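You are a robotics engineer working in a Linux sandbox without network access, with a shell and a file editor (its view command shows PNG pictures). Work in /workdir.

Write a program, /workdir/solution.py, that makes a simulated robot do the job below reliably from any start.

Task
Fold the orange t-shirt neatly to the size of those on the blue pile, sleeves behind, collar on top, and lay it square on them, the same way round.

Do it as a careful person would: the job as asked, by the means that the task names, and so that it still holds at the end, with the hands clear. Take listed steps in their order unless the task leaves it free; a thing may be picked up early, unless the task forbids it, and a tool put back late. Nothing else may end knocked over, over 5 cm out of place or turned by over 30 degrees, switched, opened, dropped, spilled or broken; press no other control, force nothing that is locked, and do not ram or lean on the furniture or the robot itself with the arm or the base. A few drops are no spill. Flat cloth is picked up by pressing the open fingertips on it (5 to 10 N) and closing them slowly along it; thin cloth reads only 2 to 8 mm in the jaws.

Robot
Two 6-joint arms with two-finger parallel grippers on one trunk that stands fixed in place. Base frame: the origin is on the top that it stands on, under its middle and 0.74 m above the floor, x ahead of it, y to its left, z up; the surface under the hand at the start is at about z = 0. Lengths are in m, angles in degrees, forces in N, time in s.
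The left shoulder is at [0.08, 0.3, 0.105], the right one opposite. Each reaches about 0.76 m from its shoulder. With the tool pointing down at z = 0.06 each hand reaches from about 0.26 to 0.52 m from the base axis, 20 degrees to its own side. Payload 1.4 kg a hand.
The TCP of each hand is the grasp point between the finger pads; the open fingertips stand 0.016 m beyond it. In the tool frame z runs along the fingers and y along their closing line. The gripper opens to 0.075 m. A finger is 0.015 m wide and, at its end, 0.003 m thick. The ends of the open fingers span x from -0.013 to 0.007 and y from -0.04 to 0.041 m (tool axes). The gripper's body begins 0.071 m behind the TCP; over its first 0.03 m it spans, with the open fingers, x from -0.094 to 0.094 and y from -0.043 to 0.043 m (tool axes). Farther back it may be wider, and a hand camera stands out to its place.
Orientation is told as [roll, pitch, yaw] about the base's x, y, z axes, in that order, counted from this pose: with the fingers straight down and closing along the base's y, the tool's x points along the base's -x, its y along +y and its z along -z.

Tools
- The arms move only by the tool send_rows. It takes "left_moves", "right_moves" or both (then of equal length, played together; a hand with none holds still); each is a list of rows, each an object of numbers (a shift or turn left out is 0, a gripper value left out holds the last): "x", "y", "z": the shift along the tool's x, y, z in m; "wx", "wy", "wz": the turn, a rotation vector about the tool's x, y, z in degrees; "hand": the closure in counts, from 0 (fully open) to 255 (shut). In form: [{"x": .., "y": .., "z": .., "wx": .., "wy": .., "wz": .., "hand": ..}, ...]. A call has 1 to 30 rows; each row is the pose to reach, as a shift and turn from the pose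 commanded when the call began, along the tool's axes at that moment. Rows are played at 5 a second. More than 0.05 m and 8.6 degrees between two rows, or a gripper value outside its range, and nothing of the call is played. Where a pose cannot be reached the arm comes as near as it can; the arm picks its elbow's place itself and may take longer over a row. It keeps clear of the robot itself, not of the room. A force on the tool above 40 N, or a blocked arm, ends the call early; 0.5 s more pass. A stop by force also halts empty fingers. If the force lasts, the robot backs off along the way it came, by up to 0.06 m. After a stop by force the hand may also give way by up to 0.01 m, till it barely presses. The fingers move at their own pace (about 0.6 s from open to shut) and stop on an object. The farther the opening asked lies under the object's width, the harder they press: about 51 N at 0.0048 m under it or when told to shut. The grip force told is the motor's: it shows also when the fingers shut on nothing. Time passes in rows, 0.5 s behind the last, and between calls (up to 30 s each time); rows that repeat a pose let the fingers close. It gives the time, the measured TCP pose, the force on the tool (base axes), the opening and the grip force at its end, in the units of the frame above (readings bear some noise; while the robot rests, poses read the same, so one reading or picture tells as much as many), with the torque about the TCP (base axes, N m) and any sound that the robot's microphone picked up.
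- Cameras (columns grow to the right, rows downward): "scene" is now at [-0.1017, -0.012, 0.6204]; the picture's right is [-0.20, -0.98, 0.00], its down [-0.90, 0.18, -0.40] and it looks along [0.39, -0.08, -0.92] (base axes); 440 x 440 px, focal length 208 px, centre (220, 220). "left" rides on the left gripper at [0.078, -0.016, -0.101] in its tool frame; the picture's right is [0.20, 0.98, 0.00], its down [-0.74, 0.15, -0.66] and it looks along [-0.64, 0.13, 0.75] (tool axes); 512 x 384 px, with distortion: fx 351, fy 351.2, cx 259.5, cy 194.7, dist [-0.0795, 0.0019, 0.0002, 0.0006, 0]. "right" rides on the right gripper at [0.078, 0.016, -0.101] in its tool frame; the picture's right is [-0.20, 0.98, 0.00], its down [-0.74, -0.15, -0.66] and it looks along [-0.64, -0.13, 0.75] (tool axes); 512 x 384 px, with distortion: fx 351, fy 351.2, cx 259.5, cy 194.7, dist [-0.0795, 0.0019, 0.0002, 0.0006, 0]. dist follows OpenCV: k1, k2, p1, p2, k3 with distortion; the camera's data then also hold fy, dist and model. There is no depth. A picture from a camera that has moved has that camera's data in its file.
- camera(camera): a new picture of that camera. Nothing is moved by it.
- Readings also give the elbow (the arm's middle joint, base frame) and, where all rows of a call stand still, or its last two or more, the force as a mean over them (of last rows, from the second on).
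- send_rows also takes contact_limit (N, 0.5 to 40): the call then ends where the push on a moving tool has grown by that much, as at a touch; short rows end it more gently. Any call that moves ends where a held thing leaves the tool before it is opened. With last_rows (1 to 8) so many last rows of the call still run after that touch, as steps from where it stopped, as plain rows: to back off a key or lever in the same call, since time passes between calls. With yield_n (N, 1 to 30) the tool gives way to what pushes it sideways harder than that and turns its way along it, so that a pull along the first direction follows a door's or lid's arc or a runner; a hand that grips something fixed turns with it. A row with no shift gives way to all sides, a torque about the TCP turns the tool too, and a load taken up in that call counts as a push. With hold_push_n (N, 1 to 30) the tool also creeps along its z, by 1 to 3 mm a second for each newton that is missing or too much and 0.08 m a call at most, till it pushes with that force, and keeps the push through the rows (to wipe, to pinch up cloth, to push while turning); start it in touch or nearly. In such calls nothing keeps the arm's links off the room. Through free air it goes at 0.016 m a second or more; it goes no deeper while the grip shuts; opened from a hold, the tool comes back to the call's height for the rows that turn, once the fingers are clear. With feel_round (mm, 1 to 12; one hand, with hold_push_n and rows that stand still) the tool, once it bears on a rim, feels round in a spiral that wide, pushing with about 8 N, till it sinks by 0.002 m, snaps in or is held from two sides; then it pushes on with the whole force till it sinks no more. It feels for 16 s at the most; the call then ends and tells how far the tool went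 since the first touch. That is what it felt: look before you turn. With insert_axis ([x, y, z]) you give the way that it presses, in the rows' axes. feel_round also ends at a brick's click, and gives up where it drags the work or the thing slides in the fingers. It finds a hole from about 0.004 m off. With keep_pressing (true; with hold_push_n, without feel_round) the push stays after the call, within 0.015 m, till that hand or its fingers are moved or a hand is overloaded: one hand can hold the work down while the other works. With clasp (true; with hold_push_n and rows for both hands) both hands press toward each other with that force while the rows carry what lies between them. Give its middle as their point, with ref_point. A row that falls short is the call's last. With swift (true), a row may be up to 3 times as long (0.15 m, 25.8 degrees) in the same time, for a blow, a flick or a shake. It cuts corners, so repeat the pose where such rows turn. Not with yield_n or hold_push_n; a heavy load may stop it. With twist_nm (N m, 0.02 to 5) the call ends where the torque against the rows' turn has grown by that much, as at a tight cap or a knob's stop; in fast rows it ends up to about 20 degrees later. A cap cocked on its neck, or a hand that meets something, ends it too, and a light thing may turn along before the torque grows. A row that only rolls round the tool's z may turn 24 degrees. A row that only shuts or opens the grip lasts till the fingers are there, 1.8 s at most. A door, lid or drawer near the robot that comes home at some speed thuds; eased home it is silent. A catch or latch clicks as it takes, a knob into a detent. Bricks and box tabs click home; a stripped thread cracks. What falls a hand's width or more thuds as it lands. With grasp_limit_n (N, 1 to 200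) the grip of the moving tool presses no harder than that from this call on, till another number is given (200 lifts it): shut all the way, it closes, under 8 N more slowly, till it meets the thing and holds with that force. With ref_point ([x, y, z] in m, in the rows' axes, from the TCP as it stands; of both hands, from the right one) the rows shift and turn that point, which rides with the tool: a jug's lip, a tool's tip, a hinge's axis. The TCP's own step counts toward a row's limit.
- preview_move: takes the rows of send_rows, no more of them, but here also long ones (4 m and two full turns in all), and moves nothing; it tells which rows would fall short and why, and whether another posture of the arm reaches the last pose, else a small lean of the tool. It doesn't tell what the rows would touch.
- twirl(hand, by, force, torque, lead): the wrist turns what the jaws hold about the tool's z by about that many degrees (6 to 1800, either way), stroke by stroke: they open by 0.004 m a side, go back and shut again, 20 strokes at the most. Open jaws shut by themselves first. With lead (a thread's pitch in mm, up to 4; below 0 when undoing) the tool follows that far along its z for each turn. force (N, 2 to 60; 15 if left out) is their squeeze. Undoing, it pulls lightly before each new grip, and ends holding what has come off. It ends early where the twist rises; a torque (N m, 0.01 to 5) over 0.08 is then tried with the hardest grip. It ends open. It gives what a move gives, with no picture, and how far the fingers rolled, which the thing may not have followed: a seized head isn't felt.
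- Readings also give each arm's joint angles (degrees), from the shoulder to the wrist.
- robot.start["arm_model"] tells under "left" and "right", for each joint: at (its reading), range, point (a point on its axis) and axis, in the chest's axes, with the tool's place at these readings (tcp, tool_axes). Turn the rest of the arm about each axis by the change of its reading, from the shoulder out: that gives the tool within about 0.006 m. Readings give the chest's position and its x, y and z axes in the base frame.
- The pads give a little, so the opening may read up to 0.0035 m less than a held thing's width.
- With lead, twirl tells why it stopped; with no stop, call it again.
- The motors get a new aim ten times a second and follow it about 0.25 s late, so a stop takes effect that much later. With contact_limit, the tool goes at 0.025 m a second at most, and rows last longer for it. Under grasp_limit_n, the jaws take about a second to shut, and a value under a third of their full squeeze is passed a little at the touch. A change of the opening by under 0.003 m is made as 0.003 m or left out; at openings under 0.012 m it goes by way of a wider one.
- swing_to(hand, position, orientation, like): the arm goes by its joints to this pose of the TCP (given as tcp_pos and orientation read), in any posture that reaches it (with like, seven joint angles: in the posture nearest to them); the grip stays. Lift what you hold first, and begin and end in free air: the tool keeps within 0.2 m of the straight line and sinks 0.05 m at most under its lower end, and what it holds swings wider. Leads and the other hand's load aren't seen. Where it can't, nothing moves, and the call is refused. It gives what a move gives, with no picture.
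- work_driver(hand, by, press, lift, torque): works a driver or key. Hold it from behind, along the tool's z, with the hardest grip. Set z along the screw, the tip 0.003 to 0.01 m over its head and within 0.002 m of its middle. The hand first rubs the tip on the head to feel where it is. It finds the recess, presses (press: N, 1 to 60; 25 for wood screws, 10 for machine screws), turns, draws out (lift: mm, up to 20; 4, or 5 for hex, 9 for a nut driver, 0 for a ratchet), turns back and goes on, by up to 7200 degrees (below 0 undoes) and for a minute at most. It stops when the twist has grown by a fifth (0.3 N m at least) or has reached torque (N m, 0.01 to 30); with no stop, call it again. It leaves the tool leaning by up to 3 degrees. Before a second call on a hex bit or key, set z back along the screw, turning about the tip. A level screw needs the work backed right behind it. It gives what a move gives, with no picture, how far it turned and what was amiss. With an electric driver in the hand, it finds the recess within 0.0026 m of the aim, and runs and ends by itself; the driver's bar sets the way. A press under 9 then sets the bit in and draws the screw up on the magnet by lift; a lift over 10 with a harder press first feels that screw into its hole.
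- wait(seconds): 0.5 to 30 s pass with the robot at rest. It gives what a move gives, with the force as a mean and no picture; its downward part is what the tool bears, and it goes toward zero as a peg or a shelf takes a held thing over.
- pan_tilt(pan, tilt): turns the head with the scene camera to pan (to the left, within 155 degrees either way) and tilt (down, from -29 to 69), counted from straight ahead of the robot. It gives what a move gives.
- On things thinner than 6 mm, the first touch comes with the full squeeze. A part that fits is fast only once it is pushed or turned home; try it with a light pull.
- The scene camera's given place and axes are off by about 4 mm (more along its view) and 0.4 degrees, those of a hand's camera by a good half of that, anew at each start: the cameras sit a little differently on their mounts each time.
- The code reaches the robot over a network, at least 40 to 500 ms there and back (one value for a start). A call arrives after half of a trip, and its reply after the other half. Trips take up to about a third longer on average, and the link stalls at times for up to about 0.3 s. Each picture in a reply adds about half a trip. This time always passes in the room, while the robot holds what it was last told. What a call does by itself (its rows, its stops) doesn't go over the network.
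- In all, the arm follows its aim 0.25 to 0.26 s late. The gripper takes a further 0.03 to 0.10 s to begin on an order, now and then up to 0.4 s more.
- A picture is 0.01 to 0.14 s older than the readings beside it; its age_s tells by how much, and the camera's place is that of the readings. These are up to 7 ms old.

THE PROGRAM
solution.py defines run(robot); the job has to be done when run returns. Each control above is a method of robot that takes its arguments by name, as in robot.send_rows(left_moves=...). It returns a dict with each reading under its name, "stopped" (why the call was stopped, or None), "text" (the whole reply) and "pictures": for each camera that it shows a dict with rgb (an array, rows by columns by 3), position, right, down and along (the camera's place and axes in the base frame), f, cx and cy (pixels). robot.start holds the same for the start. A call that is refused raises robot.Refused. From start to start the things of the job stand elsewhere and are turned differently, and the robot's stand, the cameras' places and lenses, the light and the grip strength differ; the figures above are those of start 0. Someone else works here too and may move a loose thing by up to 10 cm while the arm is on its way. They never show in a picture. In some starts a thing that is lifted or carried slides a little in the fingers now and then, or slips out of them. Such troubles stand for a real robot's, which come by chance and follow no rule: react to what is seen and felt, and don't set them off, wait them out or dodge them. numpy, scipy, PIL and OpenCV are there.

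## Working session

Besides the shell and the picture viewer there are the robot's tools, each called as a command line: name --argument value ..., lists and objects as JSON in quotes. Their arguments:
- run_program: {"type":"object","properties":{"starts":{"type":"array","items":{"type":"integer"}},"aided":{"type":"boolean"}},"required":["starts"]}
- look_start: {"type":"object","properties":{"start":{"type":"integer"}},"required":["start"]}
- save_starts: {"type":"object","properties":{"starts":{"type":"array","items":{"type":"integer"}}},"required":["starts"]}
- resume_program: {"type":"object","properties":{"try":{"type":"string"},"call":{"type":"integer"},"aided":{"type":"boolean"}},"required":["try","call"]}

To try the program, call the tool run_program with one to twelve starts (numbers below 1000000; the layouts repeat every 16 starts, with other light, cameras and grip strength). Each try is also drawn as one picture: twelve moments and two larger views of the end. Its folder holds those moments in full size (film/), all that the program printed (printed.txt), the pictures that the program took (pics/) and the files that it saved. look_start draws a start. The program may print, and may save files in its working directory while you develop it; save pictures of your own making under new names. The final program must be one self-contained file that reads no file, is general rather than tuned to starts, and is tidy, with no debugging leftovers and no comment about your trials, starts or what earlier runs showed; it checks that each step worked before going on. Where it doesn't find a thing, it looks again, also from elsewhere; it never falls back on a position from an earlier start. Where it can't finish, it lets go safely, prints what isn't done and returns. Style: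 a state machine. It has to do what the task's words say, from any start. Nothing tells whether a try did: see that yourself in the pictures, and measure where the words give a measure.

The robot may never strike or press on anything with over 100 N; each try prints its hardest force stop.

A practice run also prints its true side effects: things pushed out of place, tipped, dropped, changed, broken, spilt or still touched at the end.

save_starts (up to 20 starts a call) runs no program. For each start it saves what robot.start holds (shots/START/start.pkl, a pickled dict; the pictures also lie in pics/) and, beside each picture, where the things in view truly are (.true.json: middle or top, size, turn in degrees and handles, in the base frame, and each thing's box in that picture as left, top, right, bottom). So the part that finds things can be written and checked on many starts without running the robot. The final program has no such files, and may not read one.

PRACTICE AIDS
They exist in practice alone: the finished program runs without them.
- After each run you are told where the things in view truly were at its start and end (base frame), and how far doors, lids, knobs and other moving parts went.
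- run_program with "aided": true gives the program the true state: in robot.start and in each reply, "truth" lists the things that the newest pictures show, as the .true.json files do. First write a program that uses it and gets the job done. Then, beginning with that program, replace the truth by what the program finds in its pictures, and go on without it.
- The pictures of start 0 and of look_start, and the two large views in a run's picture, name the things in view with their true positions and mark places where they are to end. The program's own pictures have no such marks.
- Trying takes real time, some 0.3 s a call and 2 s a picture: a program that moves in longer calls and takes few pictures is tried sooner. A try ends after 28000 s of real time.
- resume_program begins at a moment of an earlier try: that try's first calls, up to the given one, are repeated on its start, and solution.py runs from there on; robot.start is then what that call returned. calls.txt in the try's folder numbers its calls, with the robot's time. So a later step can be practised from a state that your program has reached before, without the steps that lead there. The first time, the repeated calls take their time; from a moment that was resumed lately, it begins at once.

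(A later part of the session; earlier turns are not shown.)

```bash
cd /workdir; wc -l src/*.py dev/*.py; cat src/a_arm.py
```

```text
   349 src/a_arm.py
   125 src/b_see.py
   198 src/c_things.py
   246 src/d_moves.py
   170 src/e_plan.py
   107 src/e_tow.py
   225 src/f_job.py
    12 dev/big.py
    16 dev/body.py
    18 dev/body2.py
    12 dev/calib.py
     8 dev/cams.py
     1 dev/cap.py
   129 dev/common.py
    12 dev/crop.py
    43 dev/dbg.py
    37 dev/dry.py
    21 dev/e1.py
    26 dev/e2.py
    19 dev/e3.py
    21 dev/e4.py
    31 dev/e5.py
    38 dev/e6.py
    49 dev/e7.py
    30 dev/end0.py
    79 dev/exp1.py
    22 dev/exp10.py
     8 dev/exp11.py
    23 dev/exp12.py
    26 dev/exp13.py
    26 dev/exp14.py
    26 dev/exp15.py
    23 dev/exp16.py
    21 dev/exp17.py
    20 dev/exp18.py
    21 dev/exp19.py
    27 dev/exp2.py
    22 dev/exp20.py
     9 dev/exp21.py
    21 dev/exp22.py
    20 dev/exp23.py
    23 dev/exp24.py
    23 dev/exp25.py
    23 dev/exp26.py
    13 dev/exp27.py
    24 dev/exp28.py
    17 dev/exp29.py
    26 dev/exp3.py
    14 dev/exp30.py
    16 dev/exp31.py
    33 dev/exp32.py
    18 dev/exp4.py
    10 dev/exp5.py
    16 dev/exp6.py
    20 dev/exp7.py
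    16 dev/exp8.py
    22 dev/exp9.py
    35 dev/fake.py
    21 dev/feas.py
    19 dev/feas2.py
    39 dev/fitcol.py
    18 dev/fitcol2.py
    44 dev/fitcol3.py
     8 dev/fk.py
    46 dev/kin.py
    13 dev/lasts.py
    15 dev/layouts.py
    12 dev/ld.py
    45 dev/lib0.py
    14 dev/mont.py
    11 dev/pick.py
    24 dev/pinches.py
    21 dev/probe.py
    14 dev/reachmap.py
    19 dev/sheet.py
    19 dev/show.py
     7 dev/spans.py
    14 dev/t_bar.py
     8 dev/t_box.py
    44 dev/t_cal.py
    20 dev/t_corn.py
    15 dev/t_face.py
    17 dev/t_fit.py
    15 dev/t_kin.py
     6 dev/t_pile.py
    17 dev/t_plan.py
    19 dev/t_ref.py
    18 dev/t_tow.py
    18 dev/top.py
    28 dev/tow.py
     5 dev/tr.py
    11 dev/v_pile.py
    21 dev/zoom.py
  3371 total
import itertools

import cv2
import numpy as np
from scipy import ndimage, optimize
from scipy.spatial.transform import Rotation

# ---------------------------------------------------------------- the arms

SIDES = ("left", "right")
SIGN = {"left": 1, "right": -1}
ARM_BASE = {"left": np.array([0.06, 0.3]), "right": np.array([0.06, -0.3])}
SHOULDER = np.array([0.02, 0.105])          # out from the first axis, and up
UPPER_ARM, FOREARM, FOREARM_BEND = 0.264, 0.2522, np.radians(13.76)
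WRIST_LINK = 0.074
TIP_BEYOND_TCP = 0.016
WRIST_TO_TIP = np.array([0.044, 0.0, 0.166 + TIP_BEYOND_TCP])   # tool axes
JOINT_LOW = np.radians([-140, -60, 20, -85, -80, -114])
JOINT_HIGH = np.radians([140, 115, 168, 85, 80, 114])
TOOL_DOWN = np.diag([-1.0, 1.0, -1.0])
TOOL_AHEAD = np.array([[0.0, 0, 1], [0, 1, 0], [-1, 0, 0]])
FULL_OPENING = 0.075
ELBOW_SIDEWAYS = 0.365                      # the elbows may always go this far out
GRIPPER_BALLS = np.array([[0, 0.035, -0.015], [0, -0.035, -0.015], [-0.078, 0.052, -0.073], [-0.078, -0.052, -0.073],
                          [-0.06, 0, -0.1], [-0.01, 0.055, -0.085], [-0.01, -0.055, -0.085], [0.087, -0.02, -0.122],
                          [-0.045, 0, -0.176]])          # of the left hand; the right one mirrors it
ARM_RADII = np.array([0.018, 0.018, 0.019, 0.019, 0.036, 0.018, 0.018, 0.016, 0.041,    # gripper
                      0.042, 0.049, 0.09, 0.08])                                        # wrist, upper arm
HULL_BALLS = np.array([[0, 0, -0.1], [-0.075, 0.035, -0.1], [-0.075, -0.035, -0.1], [0.08, 0, -0.124], -WRIST_TO_TIP])
HULL_RADII = np.array([0.05, 0.025, 0.025, 0.028, 0.048])                               # housing, camera, wrist
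ARM_ROOM = 0.006                            # kept free between the arms
HEAD_POST = np.array([[0.024, 0, 0], [-0.194, 0, 0.5]])
ROW_TURN = np.radians(8.1)
STATION_GAP = 0.05                          # the wrist is checked this often along a path
WRIST_OFFSETS = np.radians(np.stack(np.meshgrid(
    np.arange(-50, 121, 10), np.arange(-45, 46, 15), np.arange(-45, 46, 15)), -1).reshape(-1, 3))


class Trouble(Exception):
    """A step that cannot be carried out as planned."""


def unit(v):
    v = np.asarray(v, float)
    return v / (np.linalg.norm(v, axis=-1, keepdims=True) + 1e-12)


def heading(v):
    return np.arctan2(v[..., 1], v[..., 0])


def direction(angle):
    return np.stack([np.cos(angle), np.sin(angle)], -1)


def left_of(v):
    return np.asarray(v)[..., ::-1] * [-1, 1]


def at(xy, z):
    return np.insert(np.asarray(xy, float), 2, z, axis=-1)


def turned(axis, angle):
    return Rotation.from_rotvec(unit(axis) * np.asarray(angle, float)[..., None]).as_matrix()


def nearest_turn(angle, to):
    return to + (angle - to + np.pi) % (2 * np.pi) - np.pi


def resampled(values, given, wanted):
    return np.stack([np.interp(wanted, given, column) for column in values.T], -1)


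def tool_frame(yaw, tilt):
    """Tool axes with the fingers leaning by tilt toward yaw and closing level, across yaw."""
    angles = np.stack(np.broadcast_arrays(-np.asarray(tilt, float), yaw), -1)
    return Rotation.from_euler("yz", angles).as_matrix() @ TOOL_DOWN


def solve_arm(side, tip, frame):
    """Closed-form inverse kinematics for any number of poses: joints, reachable, elbow, wrist."""
    wrist = tip - frame @ WRIST_TO_TIP
    out = wrist[..., :2] - ARM_BASE[side]
    swing = np.arctan2(out[..., 1], out[..., 0])
    ahead = np.stack([np.cos(swing), np.sin(swing), 0 * swing], -1)
    across = np.stack([-np.sin(swing), np.cos(swing), 0 * swing], -1)
    fingers = frame[..., 2]
    splay = np.arcsin(np.clip((fingers * across).sum(-1), -1, 1))
    pitch = np.arctan2(fingers[..., 2], (fingers * ahead).sum(-1))
    r = np.linalg.norm(out, axis=-1) - WRIST_LINK * np.cos(pitch) - SHOULDER[0]
    z = wrist[..., 2] - WRIST_LINK * np.sin(pitch) - SHOULDER[1]
    cos_bend = (r * r + z * z - UPPER_ARM ** 2 - FOREARM ** 2) / (2 * UPPER_ARM * FOREARM)
    bend = np.arccos(np.clip(cos_bend, -1, 1))
    upper = np.arctan2(z, r) + np.arctan2(FOREARM * np.sin(bend), UPPER_ARM + FOREARM * np.cos(bend))
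    fore = upper - bend - FOREARM_BEND
    below = ahead * np.sin(pitch)[..., None] - np.cos(pitch)[..., None] * [0, 0, 1]
    roll = np.arctan2(-(frame[..., 1] * below).sum(-1), (frame[..., 0] * below).sum(-1))
    joints = np.stack([swing, np.pi / 2 - upper, bend + FOREARM_BEND, fore - pitch, splay, roll], -1)
    elbow = at(ARM_BASE[side], SHOULDER[1]) + ahead * (SHOULDER[0] + UPPER_ARM * np.cos(upper))[..., None]
    elbow[..., 2] += UPPER_ARM * np.sin(upper)
    reachable = ((joints > JOINT_LOW) & (joints < JOINT_HIGH)).all(-1) & (np.abs(cos_bend) < 0.96)
    return joints, reachable, elbow, wrist


def distance_to_segment(points, a, b):
    along, offset = (b - a)[..., None, :], points - a[..., None, :]
    t = np.clip((offset * along).sum(-1) / (along * along).sum(-1), 0, 1)
    return np.linalg.norm(offset - t[..., None] * along, axis=-1)


def balls_on_hand(tip, frame, centres):
    return tip[..., None, :] + np.swapaxes(frame @ centres.T, -1, -2)


def arm_balls(side, tip, frame):
    joints, _, elbow, wrist = solve_arm(side, tip, frame)
    swing, pitch = joints[..., 0], np.pi / 2 - joints[..., 1:4].sum(-1)
    link = np.stack([np.cos(swing) * np.cos(pitch), np.sin(swing) * np.cos(pitch), np.sin(pitch)], -1)
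    back = np.stack([-np.cos(swing) * np.sin(pitch), -np.sin(swing) * np.sin(pitch), np.cos(pitch)], -1)
    upper_arm = elbow + 0.6 * (at(ARM_BASE[side], SHOULDER[1]) - elbow)
    gripper = balls_on_hand(tip, frame, GRIPPER_BALLS * [1, SIGN[side], 1])
    return np.concatenate([gripper, np.stack([wrist + 0.065 * back, wrist - 0.072 * link, elbow, upper_arm], -2)], -2)


def room_between(balls, others):
    """The gap between two arms, each given by its balls."""
    gaps = np.linalg.norm(balls[..., :, None, :] - others[..., None, :, :], axis=-1)
    return (gaps - ARM_RADII[:, None] - ARM_RADII).min((-1, -2))


def room_to_body(side, balls):
    """How far the hand stays from its arm's foot, column and upper arm, and from the head's post."""
    foot, shoulder = at(ARM_BASE[side], 0.016), at(ARM_BASE[side], SHOULDER[1])
    hand, elbow = balls[..., :9, :], balls[..., 11, :]
    gaps = np.minimum.reduce([distance_to_segment(hand, foot + [-0.011, 0.06, 0], foot + [-0.011, -0.06, 0]) - 0.064,
                              distance_to_segment(hand, foot, shoulder) - 0.057,
                              distance_to_segment(hand, shoulder, elbow) - 0.052,
                              distance_to_segment(hand, *HEAD_POST) - 0.039])
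    wrist = distance_to_segment(balls[..., 9:11, :], *HEAD_POST) - 0.039
    return (np.concatenate([gaps, wrist], -1) - ARM_RADII[:11]).min(-1)


class Oblong:
    """A rectangle on the table; axis points along its length."""

    def __init__(self, centre, axis, length, width):
        self.centre, self.axis, self.length, self.width = np.asarray(centre, float), unit(axis), length, width

    def point(self, along, across):
        return self.centre + along * self.axis + across * left_of(self.axis)

    def own(self, xy):
        return (xy - self.centre) @ np.c_[self.axis, left_of(self.axis)]

    def moved(self, centre, axis):
        return Oblong(centre, axis, self.length, self.width)

    def distance(self, xy):
        """Distance from its border, negative inside."""
        beyond = np.abs(self.own(xy)) - [self.length / 2, self.width / 2]
        return np.linalg.norm(np.maximum(beyond, 0), axis=-1) + np.minimum(beyond.max(-1), 0)


class Table:
    """What stands round the hands: the top with its edges, the room at the sides, and the pile."""

    def __init__(self):
        self.far, self.edge, self.room = 0.5, dict.fromkeys(SIDES, 0.4), dict.fromkeys(SIDES, 0.42)
        self.pile, self.pile_top = None, 0.042

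    def floor(self, xy):
        return self.pile_top * (self.pile.distance(xy) < 0)

    def usable(self, side, tip, frame):
        _, reachable, elbow, _ = solve_arm(side, tip, frame)
        hull = balls_on_hand(tip, frame, HULL_BALLS)
        gaps = [hull[..., 2], self.room["left"] - hull[..., 1], self.room["right"] + hull[..., 1]]
        if self.pile is not None:
            gaps.append(np.hypot(np.maximum(self.pile.distance(hull[..., :2]), 0),
                                 np.maximum(hull[..., 2] - self.pile_top, 0)) - 0.008)
        clear = (np.min(gaps, 0) - HULL_RADII).min(-1) > 0.006
        clear &= SIGN[side] * elbow[..., 1] < max(ELBOW_SIDEWAYS, self.room[side] - 0.06)
        return reachable & clear & (room_to_body(side, arm_balls(side, tip, frame)) > 0.015)


def wrist_angles(side, tip, frame):
    """Pitch in the arm's plane, splay out of it and roll, the last two kept within their ranges."""
    joints = solve_arm(side, tip, frame)[0]
    pitch = np.pi / 2 - joints[1] - joints[2] - joints[3]
    return np.r_[pitch, np.clip(joints[4:], JOINT_LOW[4:] + 1e-3, JOINT_HIGH[4:] - 1e-3)]


def wrist_frame(side, tip, angles):
    local = Rotation.from_euler("YZX", angles.reshape(-1, 3) * [-1, 1, 1]).as_matrix() @ TOOL_AHEAD
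    local = local.reshape(*angles.shape, 3)
    out = tip[..., :2] - ARM_BASE[side]
    aside = np.clip((local @ WRIST_TO_TIP)[..., 1] / np.linalg.norm(out, axis=-1), -1, 1)
    swing = np.arctan2(out[..., 1], out[..., 0]) - np.arcsin(aside)
    return Rotation.from_euler("z", swing.reshape(-1, 1)).as_matrix().reshape(local.shape) @ local


def eased_wrist(table, side, tips, wanted, others):
    """Wrist angles along a path that keep it in reach and clear, as near to the wanted ones as may be."""
    angles = wanted[1:, None] + WRIST_OFFSETS
    spots = np.broadcast_to(tips[1:, None], angles.shape)
    frames = wrist_frame(side, spots, angles)
    usable = table.usable(side, spots, frames)
    offsets, totals, trail = np.zeros((1, 3)), np.zeros(1), []
    for k, good in enumerate(usable):
        if not good.any():
            raise Trouble(f"the {side} hand cannot reach {tips[k + 1].round(3)}")
        options = WRIST_OFFSETS[good]
        cost = (options ** 2).sum(-1) * (10 if tips[k + 1, 2] < 0.03 else 1)
        if others is not None:
            room = room_between(arm_balls(side, spots[k, good], frames[k, good]), others[k + 1])
            cost = cost + 400 * np.maximum(0, ARM_ROOM + 0.012 - room)
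        best = cost.argsort()[:150]
        steps = totals[:, None] + 4 * ((offsets[:, None] - options[best]) ** 2).sum(-1)
        offsets, totals = options[best], steps.min(0) + cost[best]
        trail.append((offsets, steps.argmin(0)))
    eased, choice = wanted.copy(), totals.argmin()
    for k in range(len(trail), 0, -1):
        eased[k] += trail[k - 1][0][choice]
        choice = trail[k - 1][1][choice]
    return eased


def other(side):
    return SIDES[1 - SIDES.index(side)]


class Hands:
    """Moves the fingertips along paths in the base frame and keeps track of the commanded poses."""

    def __init__(self, robot, table):
        self.robot, self.table = robot, table
        self.reading = robot.start
        self.aim = {side: self.measured(side) for side in SIDES}
        self.opening = dict.fromkeys(SIDES, FULL_OPENING)
        self.adrift = set(SIDES)            # hands whose aims are taken from readings, so some millimetres off

    def measured(self, side):
        frame = Rotation.from_euler("xyz", self.reading[side + "_orientation"], degrees=True).as_matrix() @ TOOL_DOWN
        return np.array(self.reading[side + "_tcp_pos"]) + TIP_BEYOND_TCP * frame[:, 2], frame

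    def tip(self, side):
        return self.aim[side][0].copy()

    def lag(self, side):
        return self.aim[side][0] - self.measured(side)[0]

    def width(self, side):
        return self.reading[side + "_gripper_width"]

    def holds(self, side):
        return self.opening[side] == 0 and self.width(side) > 0.0004

    def picture(self, camera):
        return self.robot.camera(camera=camera)["pictures"][camera]

    def swing(self, side, tip, frame):
        angles = Rotation.from_matrix(frame @ TOOL_DOWN).as_euler("xyz", degrees=True)
        tcp = tip - TIP_BEYOND_TCP * frame[:, 2]
        self.reading = self.robot.swing_to(hand=side, position=tcp.tolist(), orientation=angles.tolist())
        self.aim[side] = (tip, frame)
        self.adrift.discard(side)

    def plan(self, paths, step=0.045, swift=False):
        """Rows for paths: per hand, equally many waypoints (tip, frame or None, opening or None)."""
        states = {side: self._states(side, path) for side, path in paths.items()}
        lengths = np.max([np.linalg.norm(np.diff(state[:, :3], axis=0), axis=1) for state in states.values()], 0)
        corners = np.r_[0, np.cumsum(np.ceil(lengths / STATION_GAP + 1e-6))].astype(int)
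        states = {side: resampled(state, corners, np.arange(corners[-1] + 1)) for side, state in states.items()}
        self._ease(states)
        fine = np.linspace(0, corners[-1], 8 * corners[-1] + 1)
        sizes = np.max([self._row_sizes(side, resampled(state, np.arange(len(state)), fine), step, swift)
                        for side, state in states.items()], 0)
        progress = np.r_[0, np.cumsum(sizes + 1e-6)]
        marks = [np.linspace(a, b, int(b - a + 0.999) + 1 + (b - a < 1e-3))[1:]
                 for a, b in zip(progress[8 * corners[:-1]], progress[8 * corners[1:]])]
        times = np.interp(np.concatenate(marks), progress, fine)
        states = {side: resampled(state, np.arange(len(state)), times) for side, state in states.items()}
        if self._room(states).min() < min(ARM_ROOM, self._room({}).min() - 0.002):
            raise Trouble("the arms would come too near each other")
        return {side: list(zip(*self._poses(side, state), state[:, 6])) for side, state in states.items()}

    def _states(self, side, path):
        """Tip, wrist angles and opening: as they are now, then at each waypoint."""
        (tip, frame), opening = self.aim[side], self.opening[side]
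        states = [np.r_[tip, wrist_angles(side, tip, frame), opening]]
        for tip, new_frame, new_opening in path:
            frame = frame if new_frame is None else new_frame
            opening = opening if new_opening is None else new_opening
            states.append(np.r_[tip, wrist_angles(side, np.asarray(tip, float), frame), opening])
        return np.array(states)

    @staticmethod
    def _poses(side, state):
        return state[:, :3], wrist_frame(side, state[:, :3], state[:, 3:6])

    def _balls(self, side, states):
        return arm_balls(side, *(self._poses(side, states[side]) if side in states else self.aim[side]))

    def _room(self, states):
        return room_between(*(self._balls(side, states) for side in SIDES))

    def _ease(self, states):
        """Turns the wrists away from what was asked where the reach or the other arm needs it."""
        wanted = {side: state[:, 3:6].copy() for side, state in states.items()}
        for side, state in states.items():
            if not self.table.usable(side, *self._poses(side, state[1:])).all():
                state[:, 3:6] = eased_wrist(self.table, side, state[:, :3], wanted[side], None)
        for side in 2 * list(states):
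            if self._room(states)[1:].min() > ARM_ROOM + 0.004:
                return
            others = np.broadcast_to(self._balls(other(side), states), (len(states[side]), len(ARM_RADII), 3))
            states[side][:, 3:6] = eased_wrist(self.table, side, states[side][:, :3], wanted[side], others)

    def _row_sizes(self, side, state, step, swift):
        tips, frames = self._poses(side, state)
        shifts = np.linalg.norm(np.diff(tips - TIP_BEYOND_TCP * frames[:, :, 2], axis=0), axis=1)
        turns = Rotation.from_matrix(np.swapaxes(frames[:-1], 1, 2) @ frames[1:]).magnitude()
        return np.maximum(shifts / step, turns / (3 * ROW_TURN if swift else ROW_TURN))

    def follow(self, paths, step=0.045, swift=False):
        self.play(self.plan(paths, step, swift), swift)

    def play(self, rows, swift=False):
        for first in range(0, len(next(iter(rows.values()))), 30):
            call = {"swift": True} if swift else {}
            for side, part in rows.items():
                part = part[first:first + 30]
                call[side + "_moves"] = [self._row(side, *pose) for pose in part]
                self.aim[side], self.opening[side] = part[-1][:2], part[-1][2]
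            self.reading = self.robot.send_rows(**call)
            astray = max(np.linalg.norm(self.lag(side)) for side in rows) > 0.05
            if self.reading["stopped"] or astray or "out of reach" in self.reading["text"]:
                self.adrift.update(rows)
                self.aim.update({side: self.measured(side) for side in rows})
                raise Trouble(f"a move ended early: {self.reading['stopped'] or 'it fell short'}")

    def _row(self, side, tip, frame, opening):
        tip0, frame0 = self.aim[side]
        shift = frame0.T @ (tip - tip0 - TIP_BEYOND_TCP * (frame - frame0)[:, 2])
        turn = Rotation.from_matrix(frame0.T @ frame).as_rotvec(degrees=True)
        values = [*shift, *turn, np.clip(255 * (1 - opening / FULL_OPENING), 0, 255)]
        return dict(zip(("x", "y", "z", "wx", "wy", "wz", "hand"), map(float, values)))
```

```bash
cd /workdir; cat src/b_see.py; cat src/c_things.py
```

```text
# ---------------------------------------------------------------- seeing

CELL = 0.002                                # the top view's grid
MAP_X, MAP_Y = 0.8, 0.6                     # its far and left borders
MAP_SHAPE = (420, 600)
FINGER_HULL = np.array([[x, y, z] for z, xs, ys in ((0.0, (-0.004, 0.004), (-0.001, 0.004)),
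                                                    (-0.075, (-0.02, 0.02), (-0.001, 0.026)))
                        for x in xs for y in ys])


def to_cell(xy):
    """Column and row of the top view."""
    xy = np.asarray(xy, float)
    return np.stack([MAP_Y - xy[..., 1], MAP_X - xy[..., 0]], -1) / CELL


def from_cell(cell):
    cell = np.asarray(cell, float)
    return np.stack([MAP_X - cell[..., 1] * CELL, MAP_Y - cell[..., 0] * CELL], -1)


MAP_XY = from_cell(np.stack(np.meshgrid(np.arange(MAP_SHAPE[1]), np.arange(MAP_SHAPE[0])), -1))


def project(picture, points):
    ray = points - picture["position"]
    depth = np.maximum(ray @ picture["along"], 1e-3)
    x, y = ray @ picture["right"] / depth, ray @ picture["down"] / depth
    if "dist" in picture:
        r2 = np.minimum(x * x + y * y, 2.0)
        bulge = 1 + picture["dist"][0] * r2 + picture["dist"][1] * r2 * r2
        x, y = x * bulge, y * bulge
    return np.stack([picture["cx"] + picture["f"] * x, picture["cy"] + picture.get("fy", picture["f"]) * y], -1)


def top_view(picture, height):
    """The picture as a map of the level plane at that height."""
    pixels = project(picture, np.dstack([MAP_XY, np.full(MAP_SHAPE, height)])) - 0.5
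    return cv2.remap(np.ascontiguousarray(picture["rgb"]), pixels.astype(np.float32), None, cv2.INTER_CUBIC)


def disc(radius):
    return cv2.getStructuringElement(cv2.MORPH_ELLIPSE, (2 * radius + 1, 2 * radius + 1))


def largest_patch(mask):
    count, labels, stats, _ = cv2.connectedComponentsWithStats(mask.astype(np.uint8))
    if count < 2:
        return np.zeros(mask.shape, bool)
    return labels == 1 + stats[1:, cv2.CC_STAT_AREA].argmax()


def is_orange(view):
    r, g, b = np.moveaxis(view.astype(np.float32), -1, 0)
    return (r - b > 0.42 * r) & (r - g > 0.27 * r) & (r > 35)


def is_blue(view):
    r, g, b = np.moveaxis(view.astype(np.float32), -1, 0)
    return (b - r > 0.4 * b) & (b > 50)


def orange_patch(view):
    closed = cv2.morphologyEx(is_orange(view).astype(np.uint8), cv2.MORPH_CLOSE, disc(2))
    return ndimage.binary_fill_holes(largest_patch(closed))


def blue_patch(view):
    opened = cv2.morphologyEx(is_blue(view).astype(np.uint8), cv2.MORPH_OPEN, disc(2))
    return ndimage.binary_fill_holes(largest_patch(opened))


def finger_pixels(picture, tip, frame, opening):
    """Where the hand's own fingers cover its picture."""
    covered = np.zeros(picture["rgb"].shape[:2], np.uint8)
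    for sign in (-1, 1):
        corners = FINGER_HULL * [1, sign, 1] + [0, sign * opening / 2, 0]
        outline = cv2.convexHull(project(picture, tip + corners @ frame.T).astype(np.int32))
        cv2.fillConvexPoly(covered, outline, 1)
    return cv2.dilate(covered, disc(5)) > 0


def seen_shift(picture, hidden, coloured, patch, height, spot):
    """How far from its place in the patch a hand's camera sees the outline round this spot, and how well it fits."""
    signs = np.where(coloured(picture["rgb"]), 1.0, -1.0) * ~hidden
    seen = top_view({**picture, "rgb": signs.astype(np.float32)}, height)
    seen *= np.exp(-((MAP_XY - spot) ** 2).sum(-1) / (2 * 0.04 ** 2))
    search, reach = 16, 45
    centre = tuple(np.round(to_cell(spot)).astype(float))
    window = cv2.getRectSubPix(seen, (2 * reach + 1,) * 2, centre)
    outline = cv2.getRectSubPix(np.where(patch, 1, -1).astype(np.float32), (2 * (reach + search) + 1,) * 2, centre)
    cells = np.stack(np.meshgrid(*[np.arange(-search, search + 1)] * 2), -1)
    score = cv2.matchTemplate(outline, window, cv2.TM_CCORR) - 0.35 * (cells ** 2).sum(-1)
    return CELL * cells.reshape(-1, 2)[score.argmax()][::-1], score.max() / (np.abs(window).sum() + 1e-6)


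def sample(grid, xy):
    cell = np.round(to_cell(xy)).astype(int)
    return grid[cell[..., 1].clip(0, MAP_SHAPE[0] - 1), cell[..., 0].clip(0, MAP_SHAPE[1] - 1)]


def is_dark(view):
    """Dark as the grippers are, and the floor."""
    near = (np.abs(MAP_XY - [0.27, 0]) < [0.17, 0.35]).all(-1)
    return view.max(-1) < 0.5 * np.percentile(view[near, 1], 70)


def matched(body, spots, signs, evidence, reach, turn, reluctance):
    """The body, shifted and turned so that its spots (in its own axes) agree best with a map of evidence."""
    evidence, best = cv2.GaussianBlur(evidence.astype(np.float32), (0, 0), 1.5), np.zeros(3)
    for scale, steps in ((1, 21), (0.2, 15)):
        shifts, turns = np.linspace(-1, 1, steps) * reach * scale, np.linspace(-1, 1, 9) * turn * scale
        changes = best + np.stack(np.meshgrid(shifts, shifts, turns), -1).reshape(-1, 3)
        axes = direction(heading(body.axis) + changes[:, 2:])
        places = body.centre + changes[:, None, :2] + spots[:, :1] * axes + spots[:, 1:] * left_of(axes)
        scores = (sample(evidence, places) * signs).mean(-1) - reluctance * np.linalg.norm(changes * [1, 1, 0.08], axis=1)
        best = changes[scores.argmax()]
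    return body.moved(body.centre + best[:2], direction(heading(body.axis) + best[2]))


def signed_distance(mask):
    """Distance to the mask's border in m, positive inside."""
    inside = cv2.distanceTransform(mask.astype(np.uint8), cv2.DIST_L2, 5)
    outside = cv2.distanceTransform((~mask).astype(np.uint8), cv2.DIST_L2, 5)
    return (inside - outside + np.where(mask, -0.5, 0.5)) * CELL


# ---------------------------------------------------------------- the things on the table

# Half the outline of a t-shirt lying flat: u to the wearer's left, v from the neck's tips toward the hem.
HALF_SHIRT = np.array([[0.0, 0.012], [0.035, 0.009], [0.055, 0.0], [0.075, 0.015], [0.135, 0.041], [0.19, 0.07],
                       [0.25, 0.108], [0.196, 0.18], [0.16, 0.168], [0.16, 0.425]])
SHIRT_OUTLINE = np.vstack([HALF_SHIRT, HALF_SHIRT[:0:-1] * [-1, 1]])
SHIRT_LENGTH, SHIRT_MIDDLE = 0.425, np.array([0.0, 0.2])
CLOTH_TOP = 0.006
PACKET_LEVELS = np.array([0.008, 0.02])     # the folded shirt's edges lie between these heights
PILE_RIM = np.array([0.028, 0.017])         # what the neck and the rounded edges add to the pile's length and width


def points_along(polygon, gap):
    ring = np.vstack([polygon, polygon[:1]])
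    way = np.r_[0, np.cumsum(np.linalg.norm(np.diff(ring, axis=0), axis=1))]
    return resampled(ring, way, np.arange(0, way[-1], gap))


def filled(polygon):
    return cv2.fillPoly(np.zeros(MAP_SHAPE, np.uint8), [np.round(8 * to_cell(polygon)).astype(np.int32)], 1, shift=3) > 0


def outline_of(patch):
    contours = cv2.findContours(patch.astype(np.uint8), cv2.RETR_EXTERNAL, cv2.CHAIN_APPROX_NONE)[0]
    return from_cell(max(contours, key=len)[:, 0])


SHIRT_RIM = points_along(SHIRT_OUTLINE, 0.008)


def measure_table(table, picture):
    """Finds how far the robot's own top goes, and whether there is open floor beside it."""
    view = cv2.blur(top_view(picture, 0.0), (3, 3))
    bare = ~cv2.dilate((is_orange(view) | is_blue(view)).astype(np.uint8), disc(5)).astype(bool)
    x, y = MAP_XY[:, 0, 0], MAP_XY[0, :, 1]
    middle = np.abs(y) < 0.25
    colour = np.log(view + 1.0)
    colour -= np.median(colour[bare & middle & ((x > 0.12) & (x < 0.4))[:, None]], axis=0)
    bright = colour[..., 1] > -0.6
    alike = bright & (np.abs(colour[..., 0] - colour[..., 2]) < 0.075)
    ahead = (alike | ~bare)[:, middle].mean(1) > 0.3
    table.far = x[~ahead & (x > 0.3)].min(initial=0.7)
    rows = (x > 0.15) & (x < table.far)
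    aside = (alike | ~bare)[rows].mean(0) > 0.4
    for side, sign in SIGN.items():
        table.edge[side] = np.abs(y[~aside & (sign * y > 0.25)]).min(initial=0.5)
        floor = bright[rows][:, np.abs(sign * y - table.edge[side] - 0.05) < 0.03].mean() < 0.3
        table.room[side] = table.edge[side] + (0.09 if floor else -0.01)


def enclosing_oblong(points, toward):
    """The tightest rectangle round most of the points, its axis the nearest to toward."""
    axes = direction(heading(np.asarray(toward)) + np.radians(np.arange(-45, 45, 0.5)))
    spans = [np.percentile(points @ way.T, [1.5, 98.5], axis=0) for way in (axes, left_of(axes))]
    best = ndimage.gaussian_filter1d(np.ptp(spans[0], axis=0) * np.ptp(spans[1], axis=0), 3, mode="wrap").argmin()
    (along, across), axis = (span[:, best] for span in spans), axes[best]
    return Oblong(along.mean() * axis + across.mean() * left_of(axis), axis, np.ptp(along) / 0.97, np.ptp(across) / 0.97)


def find_pile(picture, top):
    """The blue pile, its axis pointing to the collar; None where it isn't seen."""
    view = top_view(picture, top)
    footprint = blue_patch(view) & blue_patch(top_view(picture, top / 3))
    if footprint.sum() * CELL ** 2 < 0.02:
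        return None
    pile = enclosing_oblong(MAP_XY[footprint][::3], [1, 0])
    if pile.width > pile.length:
        pile = Oblong(pile.centre, left_of(pile.axis), pile.width, pile.length)
    shade = np.log(view[..., 2] + 1.0)
    seams = np.maximum(cv2.GaussianBlur(shade, (0, 0), 3) - cv2.GaussianBlur(shade, (0, 0), 1), 0) ** 2
    along, across = np.moveaxis(pile.own(MAP_XY), -1, 0)
    inner = (signed_distance(footprint) > 0.016) & (np.abs(across) < 0.055)
    marks = [seams[inner & (np.abs(sign * along - 0.27 * pile.length) < 0.025)].mean() for sign in (1, -1)]
    axis = pile.axis * np.sign(marks[0] - marks[1])
    return Oblong(pile.centre + 0.004 * axis, axis, pile.length + PILE_RIM[0], pile.width + PILE_RIM[1])


def track_pile(picture, pile, top):
    """The pile where the blue that shows now puts it; cloth or a hand may hide any part of it."""
    view = top_view(picture, top)
    blue = is_blue(view) & is_blue(top_view(picture, top / 3))
    bare = ~(is_blue(view) | is_orange(view) | is_dark(view))
    spots = np.stack(np.meshgrid(*[np.linspace(-0.475, 0.475, 20)] * 2), -1).reshape(-1, 2)
    spots = spots * ([pile.length, pile.width] - PILE_RIM) - [0.004, 0]
    return matched(pile, spots, 1, blue - 0.5 * bare, 0.12, np.radians(32), 1.5)


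def corners_of(patch):
    """The patch's protruding corners: where each is, the way into the cloth, and how sharp it is (0 to 1)."""
    outline, weights = outline_of(patch), disc(18) / disc(18).sum()
    cover = cv2.filter2D(patch.astype(np.float32), -1, weights)
    centres = cv2.filter2D(MAP_XY * patch[..., None], -1, weights)
    share = ndimage.gaussian_filter1d(sample(cover, outline), 2, mode="wrap")
    tips = (share == ndimage.minimum_filter1d(share, 41, mode="wrap")) & (share < 0.47)
    return [(tip, unit(sample(centres, tip) / sample(cover, tip) - tip), np.clip((0.47 - part) / 0.2, 0, 1))
            for tip, part in zip(outline[tips], share[tips])]


def print_shows(view, patch):
    """Whether the pale print on the shirt's chest is to be seen."""
    red, blue = view[..., 0] + 1.0, view[..., 2]
    whole = cv2.morphologyEx(patch.astype(np.uint8), cv2.MORPH_CLOSE, disc(6)) > 0
    pale = (1 - blue / red < 0.6 * np.median((1 - blue / red)[patch])) & (red > 0.9 * np.median(red[patch]))
    return (pale & (signed_distance(whole) > 0.005)).sum() * CELL ** 2 > 0.0002


class Shirt:
    """The flat shirt's outline laid over the cloth in a top view, so that as much of their borders agree as can."""

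    def __init__(self, view, expected=None, face_up=None):
        self.patch = orange_patch(view)
        self.depth = signed_distance(self.patch)
        fits = [self._refined(*guess) for guess in self._guesses(expected)]
        self.score, self.neck, self.down = max(fits, key=lambda fit: fit[0])
        self.face_up = print_shows(view, self.patch) if face_up is None else face_up
        self.across = left_of(self.down) * (1 if self.face_up else -1)

    def point(self, uv):
        return self.neck + np.asarray(uv) @ [self.across, self.down]

    def own(self, xy):
        return (xy - self.neck) @ np.c_[self.across, self.down]

    def shows(self, uv, radius, within=0.011):
        """The share of the outline round this point that is seen as the cloth's border."""
        near = SHIRT_RIM[np.linalg.norm(SHIRT_RIM - uv, axis=1) < radius]
        return (np.abs(sample(self.depth, self.point(near))) < within).mean()

    def _guesses(self, expected):
        coarse, half = 3 * CELL, 52
        cloth = cv2.resize(self.patch.astype(np.float32), None, fx=1 / 3, fy=1 / 3, interpolation=cv2.INTER_AREA)
        cloth = np.pad(cloth, half)
        offsets = -coarse * np.stack(np.meshgrid(*[np.arange(-half, half + 1)] * 2, indexing="ij"), -1)
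        found = []
        angles = np.radians(np.arange(0, 360, 4)) if expected is None else heading(expected) + np.radians(np.arange(-15, 16, 3))
        for down in direction(angles):
            weights = shirt_weights(offsets @ np.c_[left_of(down), down] + SHIRT_MIDDLE)
            _, score, _, cell = cv2.minMaxLoc(cv2.matchTemplate(cloth, weights.astype(np.float32), cv2.TM_CCORR))
            found.append((score, from_cell(3 * np.array(cell) + 1) - SHIRT_MIDDLE[1] * down, heading(down)))
        scores = np.array([guess[0] for guess in found])
        peaks = np.flatnonzero(scores == ndimage.maximum_filter1d(scores, 7, mode="wrap"))
        return [found[k][1:] for k in peaks[np.argsort(-scores[peaks])[:3]]]

    def _refined(self, neck, angle):
        cloth = MAP_XY[::2, ::2][self.patch[::2, ::2]]

        def misfit(change):
            down = direction(angle + 5 * change[2])
            return -shirt_weights((cloth - neck - change[:2]) @ np.c_[left_of(down), down]).sum() * (2 * CELL) ** 2

        best = optimize.minimize(misfit, np.zeros(3), method="Nelder-Mead", options={
            "initial_simplex": 0.005 * np.vstack([np.zeros(3), np.eye(3)]), "xatol": 3e-4, "fatol": 1e-3})
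        return -best.fun, neck + best.x[:2], direction(angle + 5 * best.x[2])


def weights_by_depth(depth, blur=0.009):
    """Cloth counts just inside the outline and against outside it: summed up, the metres of border that agree."""
    return depth / blur ** 2 * np.exp(-0.5 * (depth / blur) ** 2) - 40 * np.clip(-depth / 0.02 - 0.5, 0, 1)


SHIRT_WEIGHTS = weights_by_depth(signed_distance(filled(SHIRT_OUTLINE + [0.4, -0.2])))


def shirt_weights(uv):
    cells = to_cell(uv + [0.4, -0.2])
    return ndimage.map_coordinates(SHIRT_WEIGHTS, [cells[..., 1], cells[..., 0]], order=1, mode="nearest")


def orange_between(picture, levels):
    return np.logical_and.reduce([orange_patch(top_view(picture, level)) for level in levels])


class Folded(Oblong):
    """The folded shirt as the scene camera sees it, its axis the nearest to toward."""

    def __init__(self, picture, levels, toward):
        self.patch = orange_between(picture, levels)
        if self.patch.sum() * CELL ** 2 < 0.005:
            raise Trouble("the shirt is not to be seen")
        box = enclosing_oblong(MAP_XY[self.patch][::3], toward)
        super().__init__(box.centre, box.axis, box.length, box.width)
        self.fill = self.patch.sum() * CELL ** 2 / (self.length * self.width)
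        self.overhang = self.distance(outline_of(self.patch)).max()

    def neat(self, lengths, widths):
        return (lengths[0] < self.length < lengths[1] and widths[0] < self.width < widths[1]
                and self.fill > 0.92 and self.overhang < 0.018)

    def found_again(self, picture, floor, guess, share):
        """Where it lies now, told by the outline of this share of it, from its rear end on."""
        cells = MAP_XY[::3, ::3]
        rim = (np.abs(signed_distance(self.patch)[::3, ::3]) < 0.024) & (self.own(cells)[..., 0] < (share - 0.5) * self.length)
        evidence = np.where(orange_between(picture, floor + PACKET_LEVELS), 1,
                            is_dark(top_view(picture, floor + PACKET_LEVELS.mean())) - 1)
        return matched(self.moved(guess.centre, guess.axis), self.own(cells[rim]), 2.0 * self.patch[::3, ::3][rim] - 1,
                       evidence, 0.06, np.radians(24), 0.3)
```

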